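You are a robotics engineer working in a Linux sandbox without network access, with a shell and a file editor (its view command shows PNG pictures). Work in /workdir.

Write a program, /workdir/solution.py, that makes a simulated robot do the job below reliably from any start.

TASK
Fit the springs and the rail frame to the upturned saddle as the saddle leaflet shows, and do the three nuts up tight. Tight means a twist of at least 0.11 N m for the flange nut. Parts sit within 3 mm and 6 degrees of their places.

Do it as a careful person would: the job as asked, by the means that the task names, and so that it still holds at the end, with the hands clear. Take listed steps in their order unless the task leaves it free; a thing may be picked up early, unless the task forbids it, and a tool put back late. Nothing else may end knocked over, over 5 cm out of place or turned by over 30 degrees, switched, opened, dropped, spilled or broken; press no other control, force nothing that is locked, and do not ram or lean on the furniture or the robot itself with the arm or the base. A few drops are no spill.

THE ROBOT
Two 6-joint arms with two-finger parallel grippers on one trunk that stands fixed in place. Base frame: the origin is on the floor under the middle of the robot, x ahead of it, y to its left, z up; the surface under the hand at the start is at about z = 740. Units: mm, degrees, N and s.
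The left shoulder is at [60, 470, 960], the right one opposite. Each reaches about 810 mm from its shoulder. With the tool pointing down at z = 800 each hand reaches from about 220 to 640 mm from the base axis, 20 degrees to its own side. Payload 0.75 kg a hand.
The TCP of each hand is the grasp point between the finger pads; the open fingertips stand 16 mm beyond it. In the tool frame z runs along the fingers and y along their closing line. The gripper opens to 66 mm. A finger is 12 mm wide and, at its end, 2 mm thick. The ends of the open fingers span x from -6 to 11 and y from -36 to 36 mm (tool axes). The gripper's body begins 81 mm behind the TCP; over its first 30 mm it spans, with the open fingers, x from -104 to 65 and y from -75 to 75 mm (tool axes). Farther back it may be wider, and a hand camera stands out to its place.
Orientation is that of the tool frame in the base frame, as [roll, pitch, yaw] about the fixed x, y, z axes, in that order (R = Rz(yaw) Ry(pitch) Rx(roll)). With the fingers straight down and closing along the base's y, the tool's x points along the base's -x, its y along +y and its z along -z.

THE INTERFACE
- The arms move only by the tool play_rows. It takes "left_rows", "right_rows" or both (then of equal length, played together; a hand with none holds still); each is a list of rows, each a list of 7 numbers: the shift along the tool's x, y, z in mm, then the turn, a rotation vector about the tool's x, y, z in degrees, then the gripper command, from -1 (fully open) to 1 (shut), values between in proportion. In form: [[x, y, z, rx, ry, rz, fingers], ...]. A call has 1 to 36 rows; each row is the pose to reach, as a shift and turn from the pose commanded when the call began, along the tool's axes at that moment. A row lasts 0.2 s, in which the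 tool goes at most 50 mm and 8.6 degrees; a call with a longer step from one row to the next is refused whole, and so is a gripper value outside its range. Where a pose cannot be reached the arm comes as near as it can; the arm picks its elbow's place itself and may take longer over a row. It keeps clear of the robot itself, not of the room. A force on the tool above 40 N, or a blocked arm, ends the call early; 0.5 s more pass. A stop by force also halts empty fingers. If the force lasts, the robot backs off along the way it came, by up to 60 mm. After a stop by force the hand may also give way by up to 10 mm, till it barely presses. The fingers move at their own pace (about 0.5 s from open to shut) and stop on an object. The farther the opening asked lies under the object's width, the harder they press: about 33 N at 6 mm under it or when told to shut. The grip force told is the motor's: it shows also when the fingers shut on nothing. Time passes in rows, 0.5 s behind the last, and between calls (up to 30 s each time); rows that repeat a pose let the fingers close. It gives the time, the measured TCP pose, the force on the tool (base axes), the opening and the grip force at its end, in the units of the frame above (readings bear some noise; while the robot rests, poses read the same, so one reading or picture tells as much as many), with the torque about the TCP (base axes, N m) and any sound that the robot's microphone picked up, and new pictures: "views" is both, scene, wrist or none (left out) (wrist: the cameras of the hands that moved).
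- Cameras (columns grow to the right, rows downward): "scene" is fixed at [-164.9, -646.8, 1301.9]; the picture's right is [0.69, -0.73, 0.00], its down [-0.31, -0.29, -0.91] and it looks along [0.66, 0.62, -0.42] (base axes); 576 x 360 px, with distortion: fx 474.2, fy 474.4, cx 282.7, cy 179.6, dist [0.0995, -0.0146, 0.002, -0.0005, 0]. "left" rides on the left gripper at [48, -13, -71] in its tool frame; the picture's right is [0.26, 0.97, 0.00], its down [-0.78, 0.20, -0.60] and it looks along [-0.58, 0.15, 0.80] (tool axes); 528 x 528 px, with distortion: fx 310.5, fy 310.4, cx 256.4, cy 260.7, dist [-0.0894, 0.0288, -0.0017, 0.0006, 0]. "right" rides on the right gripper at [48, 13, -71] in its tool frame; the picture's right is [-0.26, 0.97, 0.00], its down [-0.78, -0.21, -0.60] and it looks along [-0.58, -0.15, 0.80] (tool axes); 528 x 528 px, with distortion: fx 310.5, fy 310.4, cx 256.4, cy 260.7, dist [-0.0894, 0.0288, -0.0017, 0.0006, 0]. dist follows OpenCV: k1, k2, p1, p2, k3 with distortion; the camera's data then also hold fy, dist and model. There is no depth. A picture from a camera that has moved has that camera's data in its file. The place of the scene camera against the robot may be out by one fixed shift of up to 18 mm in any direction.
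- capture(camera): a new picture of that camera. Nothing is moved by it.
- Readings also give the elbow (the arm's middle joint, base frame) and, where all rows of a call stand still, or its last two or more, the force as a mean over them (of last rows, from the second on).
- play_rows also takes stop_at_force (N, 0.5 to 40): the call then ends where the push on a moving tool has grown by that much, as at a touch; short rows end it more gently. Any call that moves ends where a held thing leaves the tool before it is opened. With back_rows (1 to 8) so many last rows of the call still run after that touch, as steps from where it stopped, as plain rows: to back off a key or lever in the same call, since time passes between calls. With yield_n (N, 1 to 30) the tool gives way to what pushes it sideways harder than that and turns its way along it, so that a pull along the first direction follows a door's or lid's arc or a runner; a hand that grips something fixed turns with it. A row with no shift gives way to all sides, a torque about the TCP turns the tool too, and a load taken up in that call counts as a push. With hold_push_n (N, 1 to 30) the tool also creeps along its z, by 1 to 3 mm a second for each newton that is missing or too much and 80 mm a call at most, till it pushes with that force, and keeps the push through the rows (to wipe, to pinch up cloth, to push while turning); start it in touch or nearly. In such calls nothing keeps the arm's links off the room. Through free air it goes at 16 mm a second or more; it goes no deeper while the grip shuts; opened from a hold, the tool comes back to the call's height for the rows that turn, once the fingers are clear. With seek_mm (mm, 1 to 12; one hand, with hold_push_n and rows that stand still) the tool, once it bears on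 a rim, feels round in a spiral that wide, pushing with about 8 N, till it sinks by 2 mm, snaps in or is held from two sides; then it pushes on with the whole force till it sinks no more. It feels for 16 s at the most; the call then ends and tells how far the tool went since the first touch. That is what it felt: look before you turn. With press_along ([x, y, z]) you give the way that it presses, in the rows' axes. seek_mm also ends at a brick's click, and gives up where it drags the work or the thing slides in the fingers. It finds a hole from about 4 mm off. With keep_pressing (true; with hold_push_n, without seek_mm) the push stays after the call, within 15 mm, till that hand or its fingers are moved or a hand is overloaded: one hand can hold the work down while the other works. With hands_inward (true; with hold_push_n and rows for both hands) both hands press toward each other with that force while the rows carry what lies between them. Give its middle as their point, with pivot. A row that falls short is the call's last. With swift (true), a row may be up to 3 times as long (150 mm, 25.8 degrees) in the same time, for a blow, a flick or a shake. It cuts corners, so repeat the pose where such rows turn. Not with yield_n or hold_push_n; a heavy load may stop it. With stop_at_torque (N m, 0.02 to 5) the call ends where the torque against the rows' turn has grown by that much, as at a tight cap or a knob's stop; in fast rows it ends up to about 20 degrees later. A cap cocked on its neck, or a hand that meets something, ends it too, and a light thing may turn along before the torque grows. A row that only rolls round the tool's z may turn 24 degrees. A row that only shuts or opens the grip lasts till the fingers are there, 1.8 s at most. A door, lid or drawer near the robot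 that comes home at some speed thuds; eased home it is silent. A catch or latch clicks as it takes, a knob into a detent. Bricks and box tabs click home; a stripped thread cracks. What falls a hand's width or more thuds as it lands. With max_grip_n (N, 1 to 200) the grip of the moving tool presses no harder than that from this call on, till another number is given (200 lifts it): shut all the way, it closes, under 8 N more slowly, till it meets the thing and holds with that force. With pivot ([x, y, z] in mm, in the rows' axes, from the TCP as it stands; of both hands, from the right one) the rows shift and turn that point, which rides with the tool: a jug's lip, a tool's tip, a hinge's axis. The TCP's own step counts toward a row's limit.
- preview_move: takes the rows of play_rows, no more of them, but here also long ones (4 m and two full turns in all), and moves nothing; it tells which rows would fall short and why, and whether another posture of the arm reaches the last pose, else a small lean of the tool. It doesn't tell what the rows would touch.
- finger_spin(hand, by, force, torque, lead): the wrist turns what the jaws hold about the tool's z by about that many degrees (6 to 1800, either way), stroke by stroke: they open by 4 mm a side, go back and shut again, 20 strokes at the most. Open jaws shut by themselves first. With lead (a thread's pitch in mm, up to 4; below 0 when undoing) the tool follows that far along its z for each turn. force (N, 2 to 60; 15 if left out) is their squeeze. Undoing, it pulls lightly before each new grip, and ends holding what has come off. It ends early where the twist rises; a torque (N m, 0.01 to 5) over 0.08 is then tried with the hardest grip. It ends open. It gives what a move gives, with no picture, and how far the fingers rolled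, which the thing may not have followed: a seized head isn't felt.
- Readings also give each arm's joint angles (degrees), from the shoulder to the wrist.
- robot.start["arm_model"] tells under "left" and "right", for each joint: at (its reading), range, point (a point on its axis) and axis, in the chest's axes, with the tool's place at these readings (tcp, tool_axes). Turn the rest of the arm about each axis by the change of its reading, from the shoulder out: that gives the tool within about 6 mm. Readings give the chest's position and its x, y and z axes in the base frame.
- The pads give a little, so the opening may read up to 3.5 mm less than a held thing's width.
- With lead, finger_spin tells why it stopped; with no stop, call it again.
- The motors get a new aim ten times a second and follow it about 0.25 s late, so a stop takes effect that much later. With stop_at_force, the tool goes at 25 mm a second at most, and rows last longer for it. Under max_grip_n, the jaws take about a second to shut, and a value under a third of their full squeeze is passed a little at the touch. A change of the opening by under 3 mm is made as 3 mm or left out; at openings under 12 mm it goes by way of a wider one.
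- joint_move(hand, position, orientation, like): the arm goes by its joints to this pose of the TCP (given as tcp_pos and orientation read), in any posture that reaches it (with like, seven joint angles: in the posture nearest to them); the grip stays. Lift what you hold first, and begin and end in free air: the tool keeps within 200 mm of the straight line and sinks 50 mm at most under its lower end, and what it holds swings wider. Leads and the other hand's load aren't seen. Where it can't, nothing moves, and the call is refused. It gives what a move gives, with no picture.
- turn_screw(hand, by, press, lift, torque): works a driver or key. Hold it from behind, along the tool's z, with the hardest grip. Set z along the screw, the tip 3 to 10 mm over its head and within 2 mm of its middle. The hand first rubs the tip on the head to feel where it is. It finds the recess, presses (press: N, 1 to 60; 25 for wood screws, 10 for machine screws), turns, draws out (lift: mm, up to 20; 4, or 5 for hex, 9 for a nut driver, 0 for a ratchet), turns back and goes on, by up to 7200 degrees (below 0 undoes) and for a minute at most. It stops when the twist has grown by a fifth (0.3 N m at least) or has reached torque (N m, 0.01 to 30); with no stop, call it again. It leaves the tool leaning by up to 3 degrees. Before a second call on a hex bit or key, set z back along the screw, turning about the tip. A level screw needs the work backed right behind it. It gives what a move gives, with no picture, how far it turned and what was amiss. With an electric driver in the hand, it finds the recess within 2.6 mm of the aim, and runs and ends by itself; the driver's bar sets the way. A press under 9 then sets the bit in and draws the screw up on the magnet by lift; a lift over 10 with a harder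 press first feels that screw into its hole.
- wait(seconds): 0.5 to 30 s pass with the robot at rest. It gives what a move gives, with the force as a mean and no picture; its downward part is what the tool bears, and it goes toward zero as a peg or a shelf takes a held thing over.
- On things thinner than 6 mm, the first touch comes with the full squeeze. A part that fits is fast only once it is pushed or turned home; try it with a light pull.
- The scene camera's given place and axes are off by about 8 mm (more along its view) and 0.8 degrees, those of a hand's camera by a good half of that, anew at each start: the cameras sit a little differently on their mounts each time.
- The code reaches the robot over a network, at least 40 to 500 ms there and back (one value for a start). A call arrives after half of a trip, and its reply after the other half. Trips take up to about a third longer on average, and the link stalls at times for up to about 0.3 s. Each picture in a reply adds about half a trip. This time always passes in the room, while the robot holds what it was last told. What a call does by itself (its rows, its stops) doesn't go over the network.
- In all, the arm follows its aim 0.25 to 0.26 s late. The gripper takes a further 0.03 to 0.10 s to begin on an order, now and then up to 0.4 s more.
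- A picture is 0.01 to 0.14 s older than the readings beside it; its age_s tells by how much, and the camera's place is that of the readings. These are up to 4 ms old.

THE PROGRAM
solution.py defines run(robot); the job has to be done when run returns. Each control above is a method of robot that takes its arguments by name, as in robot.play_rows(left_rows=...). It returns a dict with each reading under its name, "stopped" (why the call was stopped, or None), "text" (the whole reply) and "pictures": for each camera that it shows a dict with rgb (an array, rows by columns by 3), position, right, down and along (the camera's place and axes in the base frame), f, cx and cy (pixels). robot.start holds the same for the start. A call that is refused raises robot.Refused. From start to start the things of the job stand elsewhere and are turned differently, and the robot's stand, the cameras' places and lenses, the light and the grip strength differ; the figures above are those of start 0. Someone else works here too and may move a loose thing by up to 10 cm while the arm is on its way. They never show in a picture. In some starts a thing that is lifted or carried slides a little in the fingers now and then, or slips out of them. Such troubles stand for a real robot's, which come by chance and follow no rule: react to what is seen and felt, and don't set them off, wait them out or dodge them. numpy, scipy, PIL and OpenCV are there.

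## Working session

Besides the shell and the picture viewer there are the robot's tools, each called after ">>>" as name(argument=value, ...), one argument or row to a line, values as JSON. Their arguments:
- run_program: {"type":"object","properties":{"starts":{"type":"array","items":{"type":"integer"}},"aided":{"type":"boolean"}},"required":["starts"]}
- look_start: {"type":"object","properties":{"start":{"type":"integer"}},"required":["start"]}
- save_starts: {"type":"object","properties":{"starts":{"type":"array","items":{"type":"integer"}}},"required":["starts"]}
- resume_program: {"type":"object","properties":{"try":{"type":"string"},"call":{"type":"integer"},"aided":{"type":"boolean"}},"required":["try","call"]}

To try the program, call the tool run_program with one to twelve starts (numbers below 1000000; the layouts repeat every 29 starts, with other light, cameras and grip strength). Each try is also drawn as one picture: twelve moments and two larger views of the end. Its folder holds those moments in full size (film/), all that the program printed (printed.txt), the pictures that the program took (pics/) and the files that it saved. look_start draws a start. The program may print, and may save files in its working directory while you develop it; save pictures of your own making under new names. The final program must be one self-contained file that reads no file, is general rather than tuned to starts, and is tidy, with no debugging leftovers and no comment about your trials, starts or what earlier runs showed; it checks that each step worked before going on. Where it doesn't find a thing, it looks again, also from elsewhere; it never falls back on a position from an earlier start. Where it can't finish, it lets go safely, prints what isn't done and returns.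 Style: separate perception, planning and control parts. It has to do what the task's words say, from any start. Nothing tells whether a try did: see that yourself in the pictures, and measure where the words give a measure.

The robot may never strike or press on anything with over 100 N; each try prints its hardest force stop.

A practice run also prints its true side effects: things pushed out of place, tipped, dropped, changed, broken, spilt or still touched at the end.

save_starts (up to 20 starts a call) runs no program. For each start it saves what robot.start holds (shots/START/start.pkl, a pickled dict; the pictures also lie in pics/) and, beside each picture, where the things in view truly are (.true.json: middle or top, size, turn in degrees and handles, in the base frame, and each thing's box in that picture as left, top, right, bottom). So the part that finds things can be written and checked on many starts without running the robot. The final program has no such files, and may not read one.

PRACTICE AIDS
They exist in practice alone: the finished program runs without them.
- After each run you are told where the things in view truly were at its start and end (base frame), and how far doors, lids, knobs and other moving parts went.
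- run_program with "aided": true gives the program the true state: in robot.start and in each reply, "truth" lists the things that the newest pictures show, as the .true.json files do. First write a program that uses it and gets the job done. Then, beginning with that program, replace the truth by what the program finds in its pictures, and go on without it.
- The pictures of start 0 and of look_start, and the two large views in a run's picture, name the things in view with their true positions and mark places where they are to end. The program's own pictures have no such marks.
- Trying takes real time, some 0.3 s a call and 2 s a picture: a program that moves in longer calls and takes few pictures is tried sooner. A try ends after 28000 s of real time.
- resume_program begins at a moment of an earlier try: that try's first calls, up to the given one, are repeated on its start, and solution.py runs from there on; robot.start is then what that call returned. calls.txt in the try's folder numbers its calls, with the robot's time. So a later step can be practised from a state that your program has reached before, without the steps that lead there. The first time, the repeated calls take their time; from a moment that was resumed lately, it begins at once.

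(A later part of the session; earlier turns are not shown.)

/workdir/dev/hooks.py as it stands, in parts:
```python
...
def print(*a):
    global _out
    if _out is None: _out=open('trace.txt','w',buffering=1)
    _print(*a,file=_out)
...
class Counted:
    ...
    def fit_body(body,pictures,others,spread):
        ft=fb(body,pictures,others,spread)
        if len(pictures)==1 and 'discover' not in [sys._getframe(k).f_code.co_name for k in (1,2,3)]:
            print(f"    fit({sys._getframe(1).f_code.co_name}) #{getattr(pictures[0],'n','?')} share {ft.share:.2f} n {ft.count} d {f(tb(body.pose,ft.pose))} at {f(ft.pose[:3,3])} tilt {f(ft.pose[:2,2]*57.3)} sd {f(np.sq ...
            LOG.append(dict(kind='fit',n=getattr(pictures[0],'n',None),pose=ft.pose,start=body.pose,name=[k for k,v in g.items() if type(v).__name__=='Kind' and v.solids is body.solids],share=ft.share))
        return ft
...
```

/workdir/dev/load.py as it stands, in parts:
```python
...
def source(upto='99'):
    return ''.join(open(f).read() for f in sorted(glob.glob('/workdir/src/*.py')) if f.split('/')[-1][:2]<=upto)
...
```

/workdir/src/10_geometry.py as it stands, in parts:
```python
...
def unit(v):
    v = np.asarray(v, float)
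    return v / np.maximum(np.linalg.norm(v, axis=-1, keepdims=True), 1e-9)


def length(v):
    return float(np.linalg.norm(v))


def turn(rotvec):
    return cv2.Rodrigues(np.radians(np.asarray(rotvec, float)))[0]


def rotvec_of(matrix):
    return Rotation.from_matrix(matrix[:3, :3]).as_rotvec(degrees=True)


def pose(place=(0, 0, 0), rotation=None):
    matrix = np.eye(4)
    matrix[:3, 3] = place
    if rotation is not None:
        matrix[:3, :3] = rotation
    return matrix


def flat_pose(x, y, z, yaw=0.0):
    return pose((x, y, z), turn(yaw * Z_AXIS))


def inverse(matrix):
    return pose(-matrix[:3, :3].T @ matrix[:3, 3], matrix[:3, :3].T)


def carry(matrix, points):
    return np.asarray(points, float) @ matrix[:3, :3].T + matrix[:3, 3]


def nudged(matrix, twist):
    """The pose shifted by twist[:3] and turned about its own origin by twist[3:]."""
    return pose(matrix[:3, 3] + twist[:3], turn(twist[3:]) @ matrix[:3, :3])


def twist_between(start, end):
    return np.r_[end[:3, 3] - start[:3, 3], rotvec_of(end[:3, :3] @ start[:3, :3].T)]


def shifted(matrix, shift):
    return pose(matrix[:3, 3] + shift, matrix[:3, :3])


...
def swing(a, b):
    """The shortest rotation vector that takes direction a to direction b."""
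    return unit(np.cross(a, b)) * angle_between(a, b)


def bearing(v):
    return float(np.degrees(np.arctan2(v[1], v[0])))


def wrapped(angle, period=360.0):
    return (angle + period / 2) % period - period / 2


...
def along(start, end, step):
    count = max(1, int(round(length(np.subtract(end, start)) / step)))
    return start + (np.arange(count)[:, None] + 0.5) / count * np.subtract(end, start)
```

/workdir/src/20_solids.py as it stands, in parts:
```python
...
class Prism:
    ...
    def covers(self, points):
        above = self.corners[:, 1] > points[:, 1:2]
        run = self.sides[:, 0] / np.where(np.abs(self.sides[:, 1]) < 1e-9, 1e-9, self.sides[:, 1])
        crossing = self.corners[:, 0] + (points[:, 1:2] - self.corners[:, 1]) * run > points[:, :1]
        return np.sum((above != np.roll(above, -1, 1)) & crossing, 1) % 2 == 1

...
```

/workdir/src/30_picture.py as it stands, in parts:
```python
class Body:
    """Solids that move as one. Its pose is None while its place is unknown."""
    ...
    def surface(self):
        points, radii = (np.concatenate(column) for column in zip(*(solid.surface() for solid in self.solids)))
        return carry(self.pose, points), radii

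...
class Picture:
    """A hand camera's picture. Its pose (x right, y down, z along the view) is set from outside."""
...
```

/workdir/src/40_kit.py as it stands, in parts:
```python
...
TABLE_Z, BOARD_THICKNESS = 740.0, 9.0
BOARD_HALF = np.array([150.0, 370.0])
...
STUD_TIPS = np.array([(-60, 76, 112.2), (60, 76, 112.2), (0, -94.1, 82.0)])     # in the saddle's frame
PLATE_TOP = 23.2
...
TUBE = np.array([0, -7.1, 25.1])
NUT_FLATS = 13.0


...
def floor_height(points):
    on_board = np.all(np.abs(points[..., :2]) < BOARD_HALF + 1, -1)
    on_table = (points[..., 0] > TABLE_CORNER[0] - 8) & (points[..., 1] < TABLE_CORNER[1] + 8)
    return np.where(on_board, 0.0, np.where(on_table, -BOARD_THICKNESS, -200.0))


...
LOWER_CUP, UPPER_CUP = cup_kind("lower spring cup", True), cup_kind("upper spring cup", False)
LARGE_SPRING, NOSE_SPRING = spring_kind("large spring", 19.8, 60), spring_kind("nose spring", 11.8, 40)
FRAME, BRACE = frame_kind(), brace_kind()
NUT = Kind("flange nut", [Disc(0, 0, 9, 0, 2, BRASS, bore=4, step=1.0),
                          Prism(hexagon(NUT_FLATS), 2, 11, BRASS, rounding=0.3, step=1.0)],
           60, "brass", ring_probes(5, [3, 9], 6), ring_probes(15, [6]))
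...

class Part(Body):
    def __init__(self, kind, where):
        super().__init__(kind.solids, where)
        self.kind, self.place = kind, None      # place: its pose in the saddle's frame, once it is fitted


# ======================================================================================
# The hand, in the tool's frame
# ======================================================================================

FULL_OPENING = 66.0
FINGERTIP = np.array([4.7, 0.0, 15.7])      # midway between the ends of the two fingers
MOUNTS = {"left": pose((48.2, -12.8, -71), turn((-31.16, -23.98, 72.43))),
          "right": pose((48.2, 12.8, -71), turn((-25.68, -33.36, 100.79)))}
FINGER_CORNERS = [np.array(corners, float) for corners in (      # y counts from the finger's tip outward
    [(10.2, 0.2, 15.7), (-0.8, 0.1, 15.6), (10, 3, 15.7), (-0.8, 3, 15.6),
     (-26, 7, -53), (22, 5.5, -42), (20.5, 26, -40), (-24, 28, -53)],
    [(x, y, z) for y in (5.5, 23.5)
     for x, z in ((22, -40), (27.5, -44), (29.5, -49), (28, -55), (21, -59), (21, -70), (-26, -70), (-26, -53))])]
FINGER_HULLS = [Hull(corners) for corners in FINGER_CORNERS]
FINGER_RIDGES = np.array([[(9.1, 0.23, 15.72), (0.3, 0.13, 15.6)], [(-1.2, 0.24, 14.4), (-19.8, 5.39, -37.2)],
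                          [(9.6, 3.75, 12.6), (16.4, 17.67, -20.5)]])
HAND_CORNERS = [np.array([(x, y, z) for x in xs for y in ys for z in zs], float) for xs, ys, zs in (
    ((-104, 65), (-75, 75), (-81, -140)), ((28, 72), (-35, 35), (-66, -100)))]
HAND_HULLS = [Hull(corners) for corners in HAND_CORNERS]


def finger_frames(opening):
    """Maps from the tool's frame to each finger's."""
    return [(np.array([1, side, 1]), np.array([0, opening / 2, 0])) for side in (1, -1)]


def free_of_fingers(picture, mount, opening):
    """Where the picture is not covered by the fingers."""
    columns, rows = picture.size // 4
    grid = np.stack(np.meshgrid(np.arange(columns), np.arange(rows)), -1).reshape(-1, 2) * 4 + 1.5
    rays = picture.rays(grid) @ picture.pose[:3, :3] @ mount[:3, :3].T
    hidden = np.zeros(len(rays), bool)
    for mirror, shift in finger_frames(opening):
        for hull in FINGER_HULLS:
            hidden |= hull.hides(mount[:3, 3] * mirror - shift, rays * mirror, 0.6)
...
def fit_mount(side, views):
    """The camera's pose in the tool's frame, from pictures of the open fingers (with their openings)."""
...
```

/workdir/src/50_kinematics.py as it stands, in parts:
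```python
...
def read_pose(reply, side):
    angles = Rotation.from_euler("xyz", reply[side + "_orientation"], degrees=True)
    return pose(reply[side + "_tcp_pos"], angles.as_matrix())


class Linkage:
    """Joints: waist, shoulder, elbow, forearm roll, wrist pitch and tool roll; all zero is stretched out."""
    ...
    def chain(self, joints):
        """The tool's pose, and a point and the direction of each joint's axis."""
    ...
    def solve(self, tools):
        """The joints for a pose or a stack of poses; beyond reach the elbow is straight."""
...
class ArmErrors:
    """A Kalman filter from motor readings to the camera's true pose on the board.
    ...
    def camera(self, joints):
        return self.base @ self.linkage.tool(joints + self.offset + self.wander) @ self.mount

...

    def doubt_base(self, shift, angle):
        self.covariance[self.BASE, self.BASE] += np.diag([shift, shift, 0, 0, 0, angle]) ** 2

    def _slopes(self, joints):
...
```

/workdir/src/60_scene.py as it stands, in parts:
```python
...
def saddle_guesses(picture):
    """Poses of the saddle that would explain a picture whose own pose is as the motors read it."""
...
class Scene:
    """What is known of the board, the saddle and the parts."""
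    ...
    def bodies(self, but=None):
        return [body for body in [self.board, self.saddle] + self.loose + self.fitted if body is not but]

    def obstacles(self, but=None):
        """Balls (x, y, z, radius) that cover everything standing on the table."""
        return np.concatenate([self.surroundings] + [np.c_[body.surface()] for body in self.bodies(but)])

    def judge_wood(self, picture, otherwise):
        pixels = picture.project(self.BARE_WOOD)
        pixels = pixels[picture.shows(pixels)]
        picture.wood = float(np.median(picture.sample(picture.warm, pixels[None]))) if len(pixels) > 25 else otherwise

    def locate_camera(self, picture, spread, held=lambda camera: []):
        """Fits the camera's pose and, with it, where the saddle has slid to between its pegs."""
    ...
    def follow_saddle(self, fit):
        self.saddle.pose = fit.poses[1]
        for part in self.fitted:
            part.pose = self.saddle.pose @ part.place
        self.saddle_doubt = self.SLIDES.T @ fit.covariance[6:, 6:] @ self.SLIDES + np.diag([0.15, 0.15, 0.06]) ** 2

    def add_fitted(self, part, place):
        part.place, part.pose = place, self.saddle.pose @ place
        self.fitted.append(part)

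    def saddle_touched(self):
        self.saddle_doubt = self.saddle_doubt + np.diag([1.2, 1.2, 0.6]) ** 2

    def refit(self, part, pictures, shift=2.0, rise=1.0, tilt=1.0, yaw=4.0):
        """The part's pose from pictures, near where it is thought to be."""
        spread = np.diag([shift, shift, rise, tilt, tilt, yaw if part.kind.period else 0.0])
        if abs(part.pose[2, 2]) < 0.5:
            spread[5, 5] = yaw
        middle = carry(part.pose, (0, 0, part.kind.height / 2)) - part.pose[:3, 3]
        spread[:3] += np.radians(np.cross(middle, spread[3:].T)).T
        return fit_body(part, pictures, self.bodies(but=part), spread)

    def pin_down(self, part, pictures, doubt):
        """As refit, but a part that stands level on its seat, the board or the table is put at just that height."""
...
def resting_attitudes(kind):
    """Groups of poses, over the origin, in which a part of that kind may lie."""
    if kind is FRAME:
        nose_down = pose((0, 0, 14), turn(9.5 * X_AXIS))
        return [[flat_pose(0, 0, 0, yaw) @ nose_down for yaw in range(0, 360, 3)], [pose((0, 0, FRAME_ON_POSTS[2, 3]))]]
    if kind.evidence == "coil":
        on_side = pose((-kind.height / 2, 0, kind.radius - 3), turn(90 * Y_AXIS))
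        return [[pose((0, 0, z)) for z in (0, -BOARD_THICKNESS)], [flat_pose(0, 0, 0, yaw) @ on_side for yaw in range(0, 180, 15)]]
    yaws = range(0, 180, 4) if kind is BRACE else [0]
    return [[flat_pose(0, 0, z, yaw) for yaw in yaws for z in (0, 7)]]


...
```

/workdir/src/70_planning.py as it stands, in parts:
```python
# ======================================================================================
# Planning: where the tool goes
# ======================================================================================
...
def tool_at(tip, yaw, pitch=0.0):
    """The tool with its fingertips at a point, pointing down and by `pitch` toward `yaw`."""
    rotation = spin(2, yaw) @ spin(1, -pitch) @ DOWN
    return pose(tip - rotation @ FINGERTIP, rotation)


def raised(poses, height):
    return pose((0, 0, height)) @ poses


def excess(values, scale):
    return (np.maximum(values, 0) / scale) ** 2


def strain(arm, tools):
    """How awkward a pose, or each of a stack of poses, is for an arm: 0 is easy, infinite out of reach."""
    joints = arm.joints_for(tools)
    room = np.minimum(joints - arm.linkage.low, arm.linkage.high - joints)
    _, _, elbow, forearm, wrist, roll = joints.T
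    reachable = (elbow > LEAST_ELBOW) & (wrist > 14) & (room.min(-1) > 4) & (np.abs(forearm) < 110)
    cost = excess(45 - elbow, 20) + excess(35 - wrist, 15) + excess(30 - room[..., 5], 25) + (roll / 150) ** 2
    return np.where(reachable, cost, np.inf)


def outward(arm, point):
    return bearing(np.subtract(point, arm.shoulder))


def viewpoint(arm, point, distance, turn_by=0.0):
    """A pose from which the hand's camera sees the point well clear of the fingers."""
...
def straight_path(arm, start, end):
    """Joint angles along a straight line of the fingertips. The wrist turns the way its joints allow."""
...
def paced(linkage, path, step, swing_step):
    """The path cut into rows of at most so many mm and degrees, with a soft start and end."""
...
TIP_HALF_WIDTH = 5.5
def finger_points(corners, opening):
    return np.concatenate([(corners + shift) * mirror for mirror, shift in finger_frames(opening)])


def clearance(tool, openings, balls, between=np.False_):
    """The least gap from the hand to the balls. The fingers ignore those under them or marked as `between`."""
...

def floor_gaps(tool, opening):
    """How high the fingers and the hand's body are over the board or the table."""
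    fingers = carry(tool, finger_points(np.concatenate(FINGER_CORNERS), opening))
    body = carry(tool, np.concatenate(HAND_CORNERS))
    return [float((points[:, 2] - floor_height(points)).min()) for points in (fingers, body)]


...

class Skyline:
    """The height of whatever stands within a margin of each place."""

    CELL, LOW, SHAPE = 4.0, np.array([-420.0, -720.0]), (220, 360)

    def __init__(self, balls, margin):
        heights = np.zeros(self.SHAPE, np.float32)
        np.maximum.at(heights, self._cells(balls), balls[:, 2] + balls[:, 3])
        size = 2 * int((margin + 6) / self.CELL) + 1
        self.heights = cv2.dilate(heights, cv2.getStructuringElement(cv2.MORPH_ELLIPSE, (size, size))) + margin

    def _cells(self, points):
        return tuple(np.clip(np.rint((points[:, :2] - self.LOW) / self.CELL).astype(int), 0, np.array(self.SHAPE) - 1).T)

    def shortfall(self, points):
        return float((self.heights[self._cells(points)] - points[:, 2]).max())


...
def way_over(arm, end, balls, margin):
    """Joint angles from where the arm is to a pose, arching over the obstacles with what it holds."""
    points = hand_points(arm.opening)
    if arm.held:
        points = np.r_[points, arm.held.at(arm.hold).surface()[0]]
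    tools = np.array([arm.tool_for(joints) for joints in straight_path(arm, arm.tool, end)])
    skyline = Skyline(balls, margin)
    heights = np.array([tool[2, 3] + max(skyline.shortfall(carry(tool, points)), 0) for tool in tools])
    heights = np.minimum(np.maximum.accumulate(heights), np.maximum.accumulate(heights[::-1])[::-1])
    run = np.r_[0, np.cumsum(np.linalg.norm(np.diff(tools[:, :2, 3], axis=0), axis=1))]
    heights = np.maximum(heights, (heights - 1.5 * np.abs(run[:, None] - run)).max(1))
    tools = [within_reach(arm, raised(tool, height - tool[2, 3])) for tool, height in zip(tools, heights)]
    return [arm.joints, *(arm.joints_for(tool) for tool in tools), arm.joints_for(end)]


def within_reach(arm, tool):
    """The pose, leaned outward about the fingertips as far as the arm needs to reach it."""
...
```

```bash
cd /workdir && cp -r src old/src_016 && python3 - <<'E'
def sub(path,a,b,n=1):
    s=open(path).read(); assert s.count(a)>=1,(path,a); open(path,'w').write(s.replace(a,b,n))
def between(path,a,b,new):
    s=open(path).read(); i=s.index(a); j=s.index(b,i) if b else len(s); open(path,'w').write(s[:i]+new+s[j:])

# ---------------- kit
p='src/40_kit.py'
sub(p,'NUT_FLATS = 13.0\n','''FRAME_LYING = pose((0, 0, 14.5), turn(9.5 * X_AXIS))
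NUT_FLATS, NUT_LEAD = 13.0, 1.25
NUT_SLIDES, NUT_SEATS = 7.3, 15.4       # how far below a stud's tip a nut meets the thread, and its seat
''')
between(p,'class Part(Body):','# ======================================================================================\n# The hand','''class Part(Body):
    def __init__(self, kind, where):
        super().__init__(kind.solids, where)
        self.kind, self.place = kind, None      # place: its pose in the saddle's frame, once it is fitted

    @property
    def lying(self):
        return abs(self.pose[2, 2]) < 0.7

    def like_poses(self):
        """The poses that it may be taken to have: a spring is the same end for end."""
        flipped = self.pose @ pose((0, 0, self.kind.height), turn(180 * Y_AXIS))
        return [self.pose, flipped] if self.lying and not self.sharp else [self.pose]


class Step:
    """A part and its place in the saddle's frame.

    gates: the heights over that place at which it has to pass over something, the highest first;
    drop: the height at which it is let go.
    """

    def __init__(self, kind, stud, z, collar=None, drop=0.0):
        x, y, tip = STUD_TIPS[stud]
        self.kind, self.drop = kind, drop
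        self.place = pose({FRAME: (0, 0, z), BRACE: (0, y, z)}.get(kind, (x, y, z)))
        self.gates = [tip - z] + ([collar] if collar else [])
        self.name = kind.name if kind.period > 60 else f"{kind.name} on the {('near', 'far', 'nose')[stud]} stud"


def leaflet_steps():
    """The parts in the order in which the leaflet puts them on."""
    rear = (1, 0)
    return ([Step(LOWER_CUP, stud, PLATE_TOP, drop=4.8) for stud in rear]
            + [Step(LARGE_SPRING, stud, 26.3, collar=6.0) for stud in rear]
            + [Step(UPPER_CUP, stud, 80.2) for stud in rear]
            + [Step(NOSE_SPRING, 2, 22.7, collar=7.3), Step(FRAME, 0, 89.2), Step(BRACE, 0, 92.2)]
            + [Step(NUT, stud, STUD_TIPS[stud, 2] - NUT_SLIDES) for stud in (*rear, 2)])


''')
# ---------------- scene
p='src/60_scene.py'
sub(p,'''        nose_down = pose((0, 0, 14), turn(9.5 * X_AXIS))
        return [[flat_pose(0, 0, 0, yaw) @ nose_down for''','''        return [[flat_pose(0, 0, 0, yaw) @ FRAME_LYING for''')
sub(p,"if abs(part.pose[2, 2]) < 0.5:","if part.lying:")

# ---------------- planning
p='src/70_planning.py'
sub(p,'excess(35 - wrist, 15)','excess(40 - wrist, 15)')
between(p,'def floor_gaps','class Skyline','''def floor_gaps(tools, opening):
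    """How high the fingers and the hand's body are over the board or the table, for each of a stack of poses."""
    def gaps(points):
        points = points @ tools[:, :3, :3].transpose(0, 2, 1) + tools[:, None, :3, 3]
        return (points[..., 2] - floor_height(points)).min(1)

    body = [corners[corners[:, 2] == corners[:, 2].max()] for corners in HAND_CORNERS]
    body = [(a + b) / 2 for corners in body for a, b in itertools.combinations_with_replacement(corners, 2)]
    return gaps(finger_points(FINGER_CORNERS[0], opening)), gaps(np.r_[body, np.concatenate(HAND_CORNERS)])


def pinch(point, yaw, pitch):
    """The tool with the lowest corner of its fingertips level with a point between them."""
    return tool_at(point + TIP_HALF_WIDTH * abs(np.sin(np.radians(pitch))) * Z_AXIS, yaw, pitch)


class Grips:
    """The ways to take a kind of part, as tool poses in its frame.

    spots: where it may be pinched, each with a cost. Grips of one family hold the part alike; `flats` are
    the yaws at which the fingers can close on it; leaning fingers reach `past` the spot.
    """

    def __init__(self, kind, width, spots, yaws=range(0, 360, 15), pitches=range(0, 41, 5), flats=None, own=None, past=0):
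        self.width, tools, costs, families, usable = width, [], [], [], []
        for (index, (point, cost)), yaw, pitch in itertools.product(enumerate(spots), yaws, pitches):
            tool = pinch(point, yaw, pitch) @ pose(past * abs(np.sin(np.radians(pitch))) * Z_AXIS)
            if own is None or clearance(tool, (width, width + Berth.SLACK), own) > 1:
                tools.append(tool)
                costs.append(cost + min((pitch / 25) ** 2, 3.0))
                families.append((index, pitch, yaw % kind.period if kind.period > 60 else 0))
                usable.append(flats is None or yaw in flats)
        self.tools, self.costs, self.usable = np.array(tools), np.array(costs), np.array(usable)
        self.family = np.unique(families, axis=0, return_inverse=True)[1].ravel()

    def best_of_families(self, costs):
        best = np.full((self.family.max() + 1, len(costs)), np.inf)
        np.minimum.at(best, self.family, costs.T)
        return best.T


class Berth:
    """A pose at which a part is taken or left, going straight up or down by `rise`.

    costs: of each grip for each arm; taking, leaving: the least of each family for each arm.
    """

    SLACK = 12.0        # how much wider than the part the fingers are

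    def __init__(self, arms, part, where, rise=40.0):
        self.arms, self.part, self.where, self.grips = arms, part, where, GRIPS[part.kind]
        self.tools, self.examined = where @ self.grips.tools, False
        fingers, body = floor_gaps(self.tools, self.grips.width + self.SLACK)
        low = np.where((body > 4) & (fingers > -1), excess(14 - body, 5), np.inf)
        self._set_costs(np.array([strain(arm, self.tools) + strain(arm, raised(self.tools, rise)) for arm in arms])
                        + low + self.grips.costs / 2)

    def _set_costs(self, costs):
        self.costs, self.taking_costs = costs, np.where(self.grips.usable, costs, np.inf)
        self.leaving, self.taking = (self.grips.best_of_families(each) for each in (costs, self.taking_costs))

    def examine(self, scene):
        """Counts the want of room for the hand into the costs."""
        kind, width, balls = self.part.kind, self.grips.width, scene.obstacles(but=self.part)
        apart = np.linalg.norm(balls[:, :2] - self.where[:2, 3], axis=1)
        near = (apart < 230) & (balls[:, 2] + balls[:, 3] > self.where[2, 3] - 25)
        beneath = apart[near] < (kind.radius + 3 if kind.period <= 60 and self.where[2, 2] > 0.7 else 0)
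        crowding = np.full(len(self.tools), np.inf)
        for index in np.flatnonzero(self.costs.min(0) < 15):
            gap = min(clearance(raised(self.tools[index], z), (width, width + self.SLACK), balls[near], beneath)
                      for z in (0, 14))
            crowding[index] = excess(12 - gap, 5) if gap > 1.5 else np.inf
        self._set_costs(self.costs + crowding)
        self.examined = True
        return self

    def grip(self, costs, family):
        return self.grips.tools[np.argmin(np.where(self.grips.family == family, costs, np.inf))]


def on_axis(*levels):
    return [(z * Z_AXIS, cost) for z, cost in levels]


SPRING_PITCHES = [*range(-40, 66, 5), 80, 90]
GRIPS = {
    LOWER_CUP: Grips(LOWER_CUP, 42, on_axis((-3.5, 0), (0.4, 2))),
    UPPER_CUP: Grips(UPPER_CUP, 42, on_axis((2, 0))),
    LARGE_SPRING: Grips(LARGE_SPRING, 39, on_axis((34, 0), (44, 1)), pitches=SPRING_PITCHES, past=5),
    NOSE_SPRING: Grips(NOSE_SPRING, 23.5, on_axis((20, 0), (27, 1)), pitches=SPRING_PITCHES, past=5),
    BRACE: Grips(BRACE, 16, on_axis((-3.5, 0), (0.4, 2)), (0, 180), range(-20, 46, 5)),
    NUT: Grips(NUT, NUT_FLATS, on_axis((3.5, 0)), pitches=range(0, 31, 5), flats=range(30, 360, 60)),
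    FRAME: Grips(FRAME, 28.8, [(TUBE * (1, 1, 0) + z * Z_AXIS, cost) for z, cost in ((6, 0), (14.5, 0.5))],
                 range(0, 360, 10), range(-15, 41, 5), own=np.c_[Body(FRAME.solids[:-1], np.eye(4)).surface()])}


class Move:
    """The best way for one arm to carry a part from one berth to another."""

    def __init__(self, source, target):
        totals = source.taking + target.leaving
        which, self.family = np.unravel_index(np.argmin(totals), totals.shape)
        self.arm, self.source, self.target = source.arms[which], source, target
        self.grip = source.grip(source.taking_costs[which], self.family)
        self.goal = self.goal_at(target)

    def goal_at(self, berth):
        """The part's pose at a berth; a round part may be turned to suit the arm."""
        return berth.where @ berth.grip(berth.costs[berth.arms.index(self.arm)], self.family) @ inverse(self.grip)


def rests(scene, arms, part, count=120):
    """Berths on free parts of the board where a part can be set down."""
    kind, skyline = part.kind, Skyline(scene.obstacles(but=part), 8.0)
    yaws = range(0, kind.period, 20) if kind.period > 60 else [0]
    groups = [[flat_pose(0, 0, 0, yaw) @ (FRAME_LYING if kind is FRAME else np.eye(4)) for yaw in yaws]]
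    if part.lying and not part.sharp:
        on_side = pose((-kind.height / 2, 0, kind.radius), turn(90 * Y_AXIS))
        groups.append([flat_pose(0, 0, 0, yaw) @ on_side for yaw in range(0, 360, 30)])
    outline = part.at(np.eye(4)).surface()[0][::3]

    def free(where):
        points = carry(where, outline)
        return (np.all(np.abs(points[:, :2]) < BOARD_HALF - 4) and skyline.shortfall(points * (1, 1, 0)) <= 8.0
                and not scene.in_saddle(points).any())

    berths = []
    for attitudes in groups:
        poses = [shifted(attitude, (x, y, 0)) for attitude in attitudes
                 for x in range(-132, 133, 12) for y in range(-340, 341, 17)]
        shuffled = (poses[index] for index in np.random.default_rng(0).permutation(len(poses)))
        berths += [Berth(arms, part, where) for where in itertools.islice(filter(free, shuffled), count)]
    return berths


def cheapest_route(scene, layers):
    """The cost and the berths of the cheapest route through one berth of each layer."""
    for _ in range(25):
        costs, routes = np.zeros(len(layers[-1])), [[berth] for berth in layers[-1]]
        for here, there in reversed(list(zip(layers, layers[1:]))):
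            onward = np.array([berth.leaving.ravel() for berth in there]) + costs[:, None]
            totals = np.array([berth.taking.ravel() for berth in here]) + onward.min(0)
            nexts = onward.argmin(0)[totals.argmin(1)]
            costs, routes = totals.min(1), [[berth] + routes[index] for berth, index in zip(here, nexts)]
        route = routes[costs.argmin()]
        if np.isinf(costs.min()) or all(berth.examined for berth in route):
            return costs.min(), route
        for berth in {berth for berth in route if not berth.examined}:
            berth.examine(scene)
    return cheapest_route(scene, [[berth for berth in layer if berth.examined] for layer in layers])


def plan_move(scene, arms, parts, where, rise):
    """The first move that brings one of the parts toward a pose, and whether it gets there; None if none does."""
    detour, best_cost, best = 4.0, np.inf, None
    ends = [([Berth(arms, part, start).examine(scene) for start in part.like_poses()],
             [Berth(arms, part, where, rise).examine(scene)]) for part in parts]
    for stops in range(3):
        for sources, targets in ends:
            if best_cost > detour * stops + 1.5:
                between = [rests(scene, arms, sources[0].part)] * stops if stops else []
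                cost, route = cheapest_route(scene, [sources, *between, targets]) if all(between) else (np.inf, None)
                if cost + detour * stops < best_cost:
                    best_cost, best = cost + detour * stops, (Move(*route[:2]), stops == 0)
    return best


class Strokes:
    """The best way to turn a nut: an arm whose hand leans by `pitch` and swings clockwise from `first` to `last`."""

    DEPTH, SPARE, OPENING = 4.0, 12, 27.0       # the fingertips over the nut's foot; spare yaw at both ends

    def __init__(self, scene, arms, nut):
        self.cost, balls = np.inf, scene.obstacles(but=nut)
        foot = nut.pose[:3, 3] - (NUT_SEATS - NUT_SLIDES) * Z_AXIS
        beneath = np.linalg.norm(balls[:, :2] - foot[:2], axis=1) < 15
        for arm, pitch in itertools.product(arms, range(0, 40, 3)):
            yaws = outward(arm, foot) + np.arange(168, -169, -6)
            tools = np.array([pinch(foot + self.DEPTH * Z_AXIS, yaw, pitch) for yaw in yaws])
            costs = np.maximum(strain(arm, tools), strain(arm, raised(tools, 20)))
            for index in np.flatnonzero(np.isfinite(costs)):
                costs[index] += excess(6 - clearance(tools[index], (self.OPENING,), balls, beneath), 2)
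            for sweep in (60, 120, 180, 240, 300):
                windows = np.lib.stride_tricks.sliding_window_view(costs, (sweep + 2 * self.SPARE) // 6 + 1).max(1)
                cost = windows.min() + 240 / sweep + (pitch / 20) ** 2 + pitch * sweep / 1500
                if cost < self.cost:
                    self.cost, self.arm, self.pitch = cost, arm, pitch
                    self.first = yaws[windows.argmin()] - self.SPARE
                    self.last = self.first - sweep


''')
sub(p,'''    def __init__(self, balls, margin):
        heights = np.zeros(self.SHAPE, np.float32)''','''    def __init__(self, balls, margin, least=0.0):
        heights = np.full(self.SHAPE, least, np.float32)''')
sub(p,"    skyline = Skyline(balls, margin)\n","    skyline = Skyline(balls, margin, LARGE_SPRING.height - 5)\n")
sub('src/60_scene.py','''    def judge_wood(''','''    def in_saddle(self, points):
        return self.saddle.solids[0].outer.covers(carry(inverse(self.saddle.pose), points))

    def judge_wood(''')
E
cat > src/80_arm.py <<'E'
# ======================================================================================
# Control: one arm
# ======================================================================================


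class Setback(Exception):
    """A step did not go as planned."""


def grip_for(opening):
    return float(np.clip(1 - 2 * opening / FULL_OPENING, -1, 1))


class Lag:
    """How far each joint stays behind its aim: by its sag, and by its friction while it moves."""

    SPREAD, SCATTER, MOST = 0.15, 0.2, 0.6

    def __init__(self):
        self.bias, self.doubt = np.zeros(6), np.full(6, self.SPREAD ** 2)
        self.borne, self.astray = np.zeros(6), False

    def sag(self, joints):
        upper, hand = np.cos(np.radians([joints[1], joints[1] + joints[2] + joints[4]]))
        return self.bias - self.borne + (0, -0.4 - 1.1 * upper, -0.37, 0, -0.33 * hand, 0)

    @staticmethod
    def friction(joints):
        return np.array([0.1, 0.4 + 0.5 * np.cos(np.radians(joints[1])), 0.33, 0.09, 0.17, 0.07])

    def moved(self, change):
        """What was learnt holds near one posture only."""
        kept = np.exp(-length(change[:5]) / 80)
        self.bias, self.doubt = kept * self.bias, kept ** 2 * self.doubt + (1 - kept ** 2) * self.SPREAD ** 2

    def learn(self, aim, joints, heading):
        surprise, friction = aim - joints - self.sag(joints), self.friction(joints)
        surprise -= np.where(heading != 0, heading * friction, np.clip(surprise, -friction - 0.2, friction + 0.2))
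        gain = self.doubt / (self.doubt + self.SCATTER ** 2)
        self.bias = np.clip(self.bias + gain * np.clip(surprise, -0.8, 0.8), -self.MOST, self.MOST)
        self.doubt = np.where(heading != 0, 1 - gain, 1) * self.doubt + 0.05 ** 2

    def taken_over(self, joints):
        """After a stop the robot takes the measured pose for its aim, and bears the sag by itself."""
        self.borne, self.astray = self.borne + self.sag(joints), True


class Arm:
    """Moves an arm to true poses on the board, in spite of its friction and its false readings."""

    def __init__(self, robot, side, scene):
        self.robot, self.side, self.scene = robot, side, scene
        self.linkage = Linkage(robot.start, side)
        self.mount, self.finger_views, self.wood = MOUNTS[side], [], 0.4
        self.errors, self.oriented = ArmErrors(self.linkage, self.mount, np.eye(4)), False
        self.joints = self.linkage.solve(read_pose(robot.start, side))
        self.lag, self.grip, self.held, self.hold = Lag(), -1.0, None, None
        self.aim = self.joints + self.lag.sag(self.joints)
        self._read(robot.start)

    # ---- poses

    @property
    def tool(self):
        return self.tool_for(self.joints)

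    @property
    def tip(self):
        return carry(self.tool, FINGERTIP)

    @property
    def shoulder(self):
        return carry(self.errors.base, self.linkage.shoulder)

    @property
    def twist(self):
        """The torque against a clockwise turn of the hand, in N m."""
        return -float(np.dot(self.reply[self.side + "_torque"], self.linkage.tool(self.joints)[:3, 2]))

    def tool_for(self, joints):
        return self.errors.camera(joints) @ inverse(self.mount)

    def joints_for(self, tool):
        return self.errors.joints_for(tool @ self.mount)

    # ---- calls

    def _call(self, control, **arguments):
        try:
            self._read(getattr(self.robot, control)(**arguments))
        except self.robot.Refused as refusal:
            raise Setback(f"the {self.side} arm refused a move: {refusal}") from None

    def _read(self, reply):
        joints = self.linkage.solve(read_pose(reply, self.side))
        self.errors.moved(joints - self.joints)
        self.reply, self.joints = reply, joints
        self.opening = float(reply[self.side + "_opening"])

    def _play(self, aims, **options):
        """Sends joint aims as rows. Tells whether all were played."""
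        origin = inverse(self.linkage.tool(self.aim))
        steps = [origin @ self.linkage.tool(aim) for aim in aims]
        rows = [[*map(float, step[:3, 3]), *map(float, rotvec_of(step)), self.grip] for step in steps]
        self._call("play_rows", **{self.side + "_rows": rows}, **options)
        whole = not self.reply["stopped"] and "out of reach" not in self.reply["text"]
        self.aim = np.array(aims[-1])
        if not whole or "hold_push_n" in options:
            self.aim = self.joints.copy()
            self.lag.taken_over(self.joints)
        return whole

    def jump(self, tool):
        """Goes by the joints through free air; after that the motors' aim is known exactly."""
        joints = self.joints_for(tool)
        aim = joints + Lag().sag(joints)
        target = self.linkage.tool(aim)
        angles = Rotation.from_matrix(target[:3, :3]).as_euler("xyz", degrees=True)
        self._call("joint_move", hand=self.side, position=target[:3, 3].tolist(), orientation=angles.tolist(),
                   like=[float(angle) for angle in self.reply[self.side + "_joint angles"]])
        self.lag, self.aim = Lag(), aim

    def follow(self, path, step=30.0, swing_step=6.2, opening=None, look=False, learn=True, **options):
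        """Follows joint angles, leading each joint by its friction, and then lets the friction go slack.

        The fingers go to `opening` first. Tells whether the arm got to the end.
        """
        rows = paced(self.linkage, path, step, swing_step)
        self.lag.moved(rows[-1] - self.joints)
        heading, mark, aims = np.zeros(6), self.joints, []
        if opening is not None:
            self.grip, aims = grip_for(opening), [self.aim]
        for joints in rows:
            moving = np.abs(joints - mark) > 0.04
            heading, mark = np.where(moving, np.sign(joints - mark), heading), np.where(moving, joints, mark)
            aims.append(joints + self.lag.sag(joints) + heading * self.lag.friction(joints))
        arrival = aims[-1]
        aims += [arrival, arrival, rows[-1] + self.lag.sag(rows[-1])]
        pieces = np.array_split(aims, 1 + (len(aims) - 1) // 36)
        for piece in pieces:
            views = {"views": "wrist"} if look and piece is pieces[-1] else {}
            if not self._play(piece, **views, **options):
                return False
        if learn:
            self.lag.learn(arrival, self.joints, heading)
        return True

    def _proceed(self, path, options):
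        if not self.follow(path, **options):
            raise Setback(f"the {self.side} arm was stopped on its way")
        return self.see() if options.get("look") else None

    def go(self, tool, **options):
        """Goes along a straight line."""
        return self._proceed(straight_path(self, self.tool, tool), options)

    def travel(self, tool, margin=20.0, **options):
        """Goes to a pose over whatever is in the way."""
        return self._proceed(way_over(self, tool, self.scene.obstacles(), margin), options)

    def rise(self, height, look=False):
        """Goes up into free air, and there regains a known aim if that was lost."""
        astray = self.lag.astray
        picture = self.go(within_reach(self, raised(self.tool, height)), step=12, learn=False, look=look and not astray)
        if astray:
            self.jump(self.tool)
        return self.look() if look and astray else picture

    def nudge(self, point, shift, twist=0.0):
        """Shifts a point of the hand a little sideways by the wrist alone, whose friction is least."""
        _, points, axes = self.linkage.chain(self.joints + self.errors.offset)
        points, axes = carry(self.errors.base, points[3:]), axes[3:] @ self.errors.base[:3, :3].T
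        slopes = np.c_[np.radians(np.cross(axes, point - points))[:, :2], axes[:, 2]].T
        change = np.clip(np.linalg.lstsq(slopes, np.r_[shift[:2], twist], rcond=None)[0], -3, 3)
        return self._proceed([self.joints, self.joints + np.r_[0, 0, 0, change]], {"look": True, "learn": False})

    def feel_down(self, force, width):
        """Presses straight down and feels round for a hole."""
        below = self.linkage.tool(self.joints_for(raised(self.tool, -20)))
        way = unit(carry(inverse(self.linkage.tool(self.joints)), below[:3, 3]))
        self._play([self.aim] * 3, hold_push_n=force, seek_mm=width, press_along=way.tolist(), views="wrist")
        return self.see()

    def turn_on(self, change):
        """Moves the joints' aim on by a change, whatever holds them back."""
        return self._play([self.aim + change] * 2)

    def set_opening(self, opening):
        self.grip = grip_for(opening)
        self._play([self.aim])

    # ---- seeing

    def picture(self):
        """The picture of the last reply, at the pose that the readings suggest."""
        picture = Picture(self.reply["pictures"][self.side])
        if self.opening > 60 and self.held is None and len(self.finger_views) < 6:
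            self.finger_views.append((copy.copy(picture), self.opening))
            self.mount = fit_mount(self.side, self.finger_views).pose
        picture.pose = self.errors.camera(self.joints)
        picture.free = free_of_fingers(picture, self.mount, self.opening)
        return picture

    def see(self):
        """The picture of the last reply, placed by what it shows of the board."""
        picture, errors = self.picture(), self.errors
        fit = self.scene.locate_camera(picture, errors.spread(self.joints), self._held_before)
        if fit.count > 150 and fit.share < 0.4:
            errors = errors.doubting_base(10, 3)
            fit = self.scene.locate_camera(picture, errors.spread(self.joints), self._held_before)
            if fit.share < 0.45:
                self.oriented = False
                raise Setback("the board is not where it was")
        if fit.share >= 0.4 and fit.support > 25:
            self.errors, picture.pose = errors, fit.pose
            errors.learn(self.joints, fit)
            self.scene.follow_saddle(fit)
        self.scene.judge_wood(picture, self.wood)
        self.wood = picture.wood
        return picture

    def _held_before(self, camera):
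        return [self.held.at(camera @ inverse(self.mount) @ self.hold)] if self.held else []

    def look(self, place=True):
        self._play([self.aim], views="wrist")
        return self.see() if place else None

    def find_board(self):
        """Looks for the saddle in the last picture, with no knowledge of where the board is."""
        picture, best = self.picture(), None
        picture.pose = self.linkage.tool(self.joints) @ self.mount
        for _, saddle in saddle_guesses(picture):
            errors = ArmErrors(self.linkage, self.mount, self.scene.saddle.pose @ inverse(saddle)).doubting_base(10, 5)
            picture.pose = errors.camera(self.joints)
            fit = self.scene.locate_camera(picture, errors.spread(self.joints))
            if fit.share > 0.52 and fit.support > (best[0].support if best else 160):
                best = fit, errors
        if best:
            self.errors, self.oriented = best[1], True
            self.errors.learn(self.joints, best[0])


E
cat > src/85_handling.py <<'E'
# ======================================================================================
# Control: taking a part and putting it in its place
# ======================================================================================


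class Handling:
    """One arm's work on one part, along a planned move."""

    def __init__(self, move):
        self.move, self.arm, self.scene, self.part = move, move.arm, move.arm.scene, move.source.part
        self.kind, self.width = self.part.kind, GRIPS[self.part.kind].width
        self.steady_hold, self.anchor, self.place = None, None, None

    # ---- taking

    def take(self):
        arm, part, grip = self.arm, self.part, self.move.grip
        part.pose = self.move.source.where
        arm.grip = -1.0
        self._resight(arm.travel(raised(part.pose @ grip, 55), 25, look=True), 4.0)
        arm.grip = grip_for(self.width + Berth.SLACK)
        cover = part.surface()[0][:, 2].max() - carry(part.pose @ grip, FINGERTIP)[2]
        self._resight(arm.go(raised(part.pose @ grip, np.clip(cover + 5, 10, 18)), step=15, look=True), 1.5)
        target = part.pose @ grip
        for attempt in range(3):
            arm.go(target, step=8, learn=attempt == 0)
            if length((inverse(target) @ arm.tool)[:3, 3] * (0.8, 0.5, 1)) < 1.5:
                break
        arm.set_opening(0)
        self.scene.loose.remove(part)
        arm.held, arm.hold = part, inverse(arm.tool) @ part.pose
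        arm.hold[1, 3] = inverse(grip)[1, 3]
        self.steady_hold = arm.hold
        self._check_grip()
        self._find_in_hand(arm.rise(30, look=True))

    def _resight(self, picture, doubt):
        fit = self.scene.pin_down(self.part, [picture], doubt)
        if fit.share < self.kind.least_share:
            raise Setback(f"the {self.kind.name} is not where it was")
        self.part.pose = fit.pose

    @property
    def gripped(self):
        return self.arm.held is self.part and -4.5 < self.arm.opening - self.width < 3.0

    def _check_grip(self):
        if not self.gripped:
            raise Setback(f"the {self.kind.name} is not held rightly")

    def _find_in_hand(self, picture):
        """Measures how the part sits in the fingers, and looks more widely if it seems to have slid."""
        arm = self.arm
        self._check_grip()
        tool = picture.pose @ inverse(arm.mount)
        where = tool @ nudged(arm.hold, 0.5 * twist_between(arm.hold, self.steady_hold))

        def fit_within(*sigmas):
            spread = np.kron(np.eye(2), tool[:3, :3]) * sigmas
            spread[:3] += np.radians(np.cross(spread[3:].T, where[:3, 3] - carry(tool, FINGERTIP))).T
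            return fit_body(self.part.at(where), [picture], self.scene.bodies(), spread)

        near, wide = fit_within(1.0, 0.4, 1.0, 1.0, 2.5, 1.0), fit_within(3.0, 0.5, 3.0, 1.5, 8.0, 3.0)
        if wide.share > max(near.share + 0.12, self.kind.least_share) and wide.support > near.support:
            arm.hold = self.steady_hold = inverse(tool) @ wide.pose
        elif near.share > self.kind.least_share:
            arm.hold = inverse(tool) @ near.pose

    # ---- putting

    def put_on(self, step):
        """Puts the part on the saddle, lets go, and sees whether it sits there."""
        scene, part = self.scene, self.part
        self._head_for(scene.saddle, self.move.goal, step.gates[0] - step.drop + 18)
        if len(step.gates) > 1:
            self._align(step.gates[0] + 5, 3.0)
        self._thread(step.gates[-1] - step.drop)
        self._lower(4.0)
        self._let_go()
        scene.add_fitted(part, raised(self.place, -step.drop))
        scene.saddle_touched()
        return self.arm.rise(35, look=True)

    def set_down(self, goal):
        """Stands the part on the board."""
        self._head_for(self.scene.board, goal, 40)
        self._align(9, 4.0)
        self._lower(1.0)
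        self._let_go()
        self.scene.loose.append(self.part)
        self._resight(self.arm.rise(45, look=True), 2.0)

    def _head_for(self, anchor, goal, height):
        self.anchor, self.place = anchor, inverse(anchor.pose) @ goal
        self.place = pose(self.place[:3, 3], turn(swing(self.place[:3, 2], Z_AXIS) * (anchor is self.scene.saddle))
                          @ self.place[:3, :3])
        self.arm.travel(self._tool_for(height), 12)

    def _goal(self, height):
        return raised(self.anchor.pose @ self.place, height)

    def _tool_for(self, height):
        return within_reach(self.arm, self._goal(height) @ inverse(self.arm.hold))

    @property
    def height(self):
        """Of the held part over its place."""
        return (self.arm.tool @ self.arm.hold)[2, 3] - self._goal(0)[2, 3]

    def _align(self, height, tolerance):
        """Brings the part to a height over its place, and there into line with it."""
        arm = self.arm
        picture = arm.go(self._tool_for(height), step=10, look=True)
        for _ in range(4):
            self._find_in_hand(picture)
            where = arm.tool @ arm.hold
            miss = twist_between(where, self._goal(height))
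            twist = miss[5] if self.kind.period > 60 else 0.0
            posed = abs(miss[2]) < 3 and length(miss[3:5]) < 3
            if posed and length(miss[:2]) + abs(twist) < tolerance:
                break
            if posed and length(miss[:2]) < 3:
                picture = arm.nudge(where[:3, 3], miss[:3], twist)
            else:
                picture = arm.go(self._tool_for(height), step=10, look=True)

    def _thread(self, gate):
        """Gets the part over what it meets at the height `gate`: by sight, and else by feel."""
        arm = self.arm
        for attempt in range(6):
            self._align(gate + 4.5, 1.0)
            self.scene.saddle_touched()
            self._find_in_hand(arm.go(self._tool_for(gate - 9), step=3, learn=False, look=True))
            if self.height > gate - 3.5 and attempt % 2:
                self.scene.saddle_touched()
                self._find_in_hand(arm.feel_down(4, 3 + attempt // 2))
            if self.height < gate - 3.5:
                return
            self.scene.saddle_touched()
            arm.rise(7)
        raise Setback(f"the {self.kind.name} does not go onto its stud")

    def _lower(self, slack):
        """Lowers the part to its place, pushing a little more if it stops short."""
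        for push in (0, 4):
            if self.height > slack * (0.5 if push == 0 else 1):
                self.scene.saddle_touched()
                self._find_in_hand(self.arm.go(self._tool_for(-push), step=8, learn=False, look=True))

    def _let_go(self):
        arm = self.arm
        self.part.pose = arm.tool @ arm.hold
        arm.follow([arm.joints, arm.joints], learn=False)
        arm.set_opening(self.width + Berth.SLACK)
        arm.held = None


E
cat > src/87_nuts.py <<'E'
# ======================================================================================
# Control: running a nut down its stud and tightening it
# ======================================================================================


class Tightening:
    """Turns a nut in strokes about its stud, taking a fresh grip on its flats for each."""

    SEATED, ENOUGH, TARGET = 0.13, 0.2, 0.25     # N m; the reading holds up to 0.07 of the wrist's own friction

    def __init__(self, strokes, nut):
        self.strokes, self.nut, self.arm, self.scene = strokes, nut, strokes.arm, strokes.arm.scene
        tip = min(STUD_TIPS, key=lambda tip: length((tip - nut.place[:3, 3])[:2]))
        self.seat, self.aside, self.yaw = tip[2] - NUT_SEATS, np.zeros(3), strokes.first

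    def run(self):
        self._approach()
        sweep, turned, misses = self.strokes.first - self.strokes.last, 0.0, 0
        while turned < 12 * 360 and misses < 6:
            start, careful = self.yaw, self._height < 1.3 * NUT_LEAD
            end = max(self.strokes.last, start - 120) if careful else self.strokes.last
            whole = self._stroke(end, 7.0 if careful else 9.0 + 0.035 * sweep)
            on_flats = NUT_FLATS - 1.5 < self.arm.opening < NUT_FLATS + 3.2
            turned += start - self.yaw
            if on_flats:
                self._nut_turned(start - self.yaw)
            else:
                misses += 1
                self._move_nut(1.5 if self.arm.opening > NUT_FLATS else -1.0, 0)
            if whole and on_flats:
                self._swing_back(look=careful or turned // 200 != (turned - start + self.yaw) // 200)
            else:
                self._withdraw()
                self._approach()
                if not whole and self._tighten():
                    return self._withdraw()
                misses += not whole
        raise Setback("a flange nut does not come tight")

    # ---- where the nut is

    @property
    def _height(self):
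        return self.nut.place[2, 3] - self.seat

    def _move_nut(self, rise, yaw):
        place = self.nut.place
        z = np.clip(place[2, 3] + rise, self.seat, self.seat + NUT_SEATS - NUT_SLIDES + 1)
        self.nut.place = flat_pose(*place[:2, 3], z, bearing(place[:3, 0]) + yaw)
        self.nut.pose = self.scene.saddle.pose @ self.nut.place

    def _nut_turned(self, angle):
        self._move_nut(-NUT_LEAD * angle / 360, self.yaw + 30 - bearing(self.nut.pose[:3, 0]))

    def _sight(self, picture, yaw_doubt):
        fit = fit_body(self.nut, [picture], self.scene.bodies(but=self.nut), np.diag([0.8, 0.8, 0.5, 0.5, 0.5, yaw_doubt]))
        if fit.share > 0.4:
            twist = twist_between(self.nut.pose, fit.pose)
            self.aside = 0.6 * twist[:3] * (1, 1, 0)
            self._move_nut(0, twist[5])

    def _first_flats(self):
        """The first yaw in the hand's swing at which the fingers lie on two flats."""
        first = self.strokes.first + self.strokes.SPARE
        return first - (first - bearing(self.nut.pose[:3, 0]) - 30) % 60

    # ---- moves

    def _tool(self, yaw, height=0.0):
        return pinch(self.nut.pose[:3, 3] + self.aside + (self.strokes.DEPTH + height) * Z_AXIS, yaw, self.strokes.pitch)

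    def _arc(self, end, rise=0.0):
        shares = np.linspace(0, 1, 2 + int(abs(end - self.yaw) / 4))[1:]
        return [self.arm.joints] + [self.arm.joints_for(self._tool(self.yaw + share * (end - self.yaw), share * rise))
                                    for share in shares]

    def _approach(self):
        arm = self.arm
        arm.grip, self.yaw = grip_for(self.strokes.OPENING), self._first_flats()
        arm.travel(self._tool(self.yaw, 24), 8)
        self._sight(arm.go(self._tool(self.yaw, 11), step=8, look=True), 15.0)
        self.yaw = self._first_flats()
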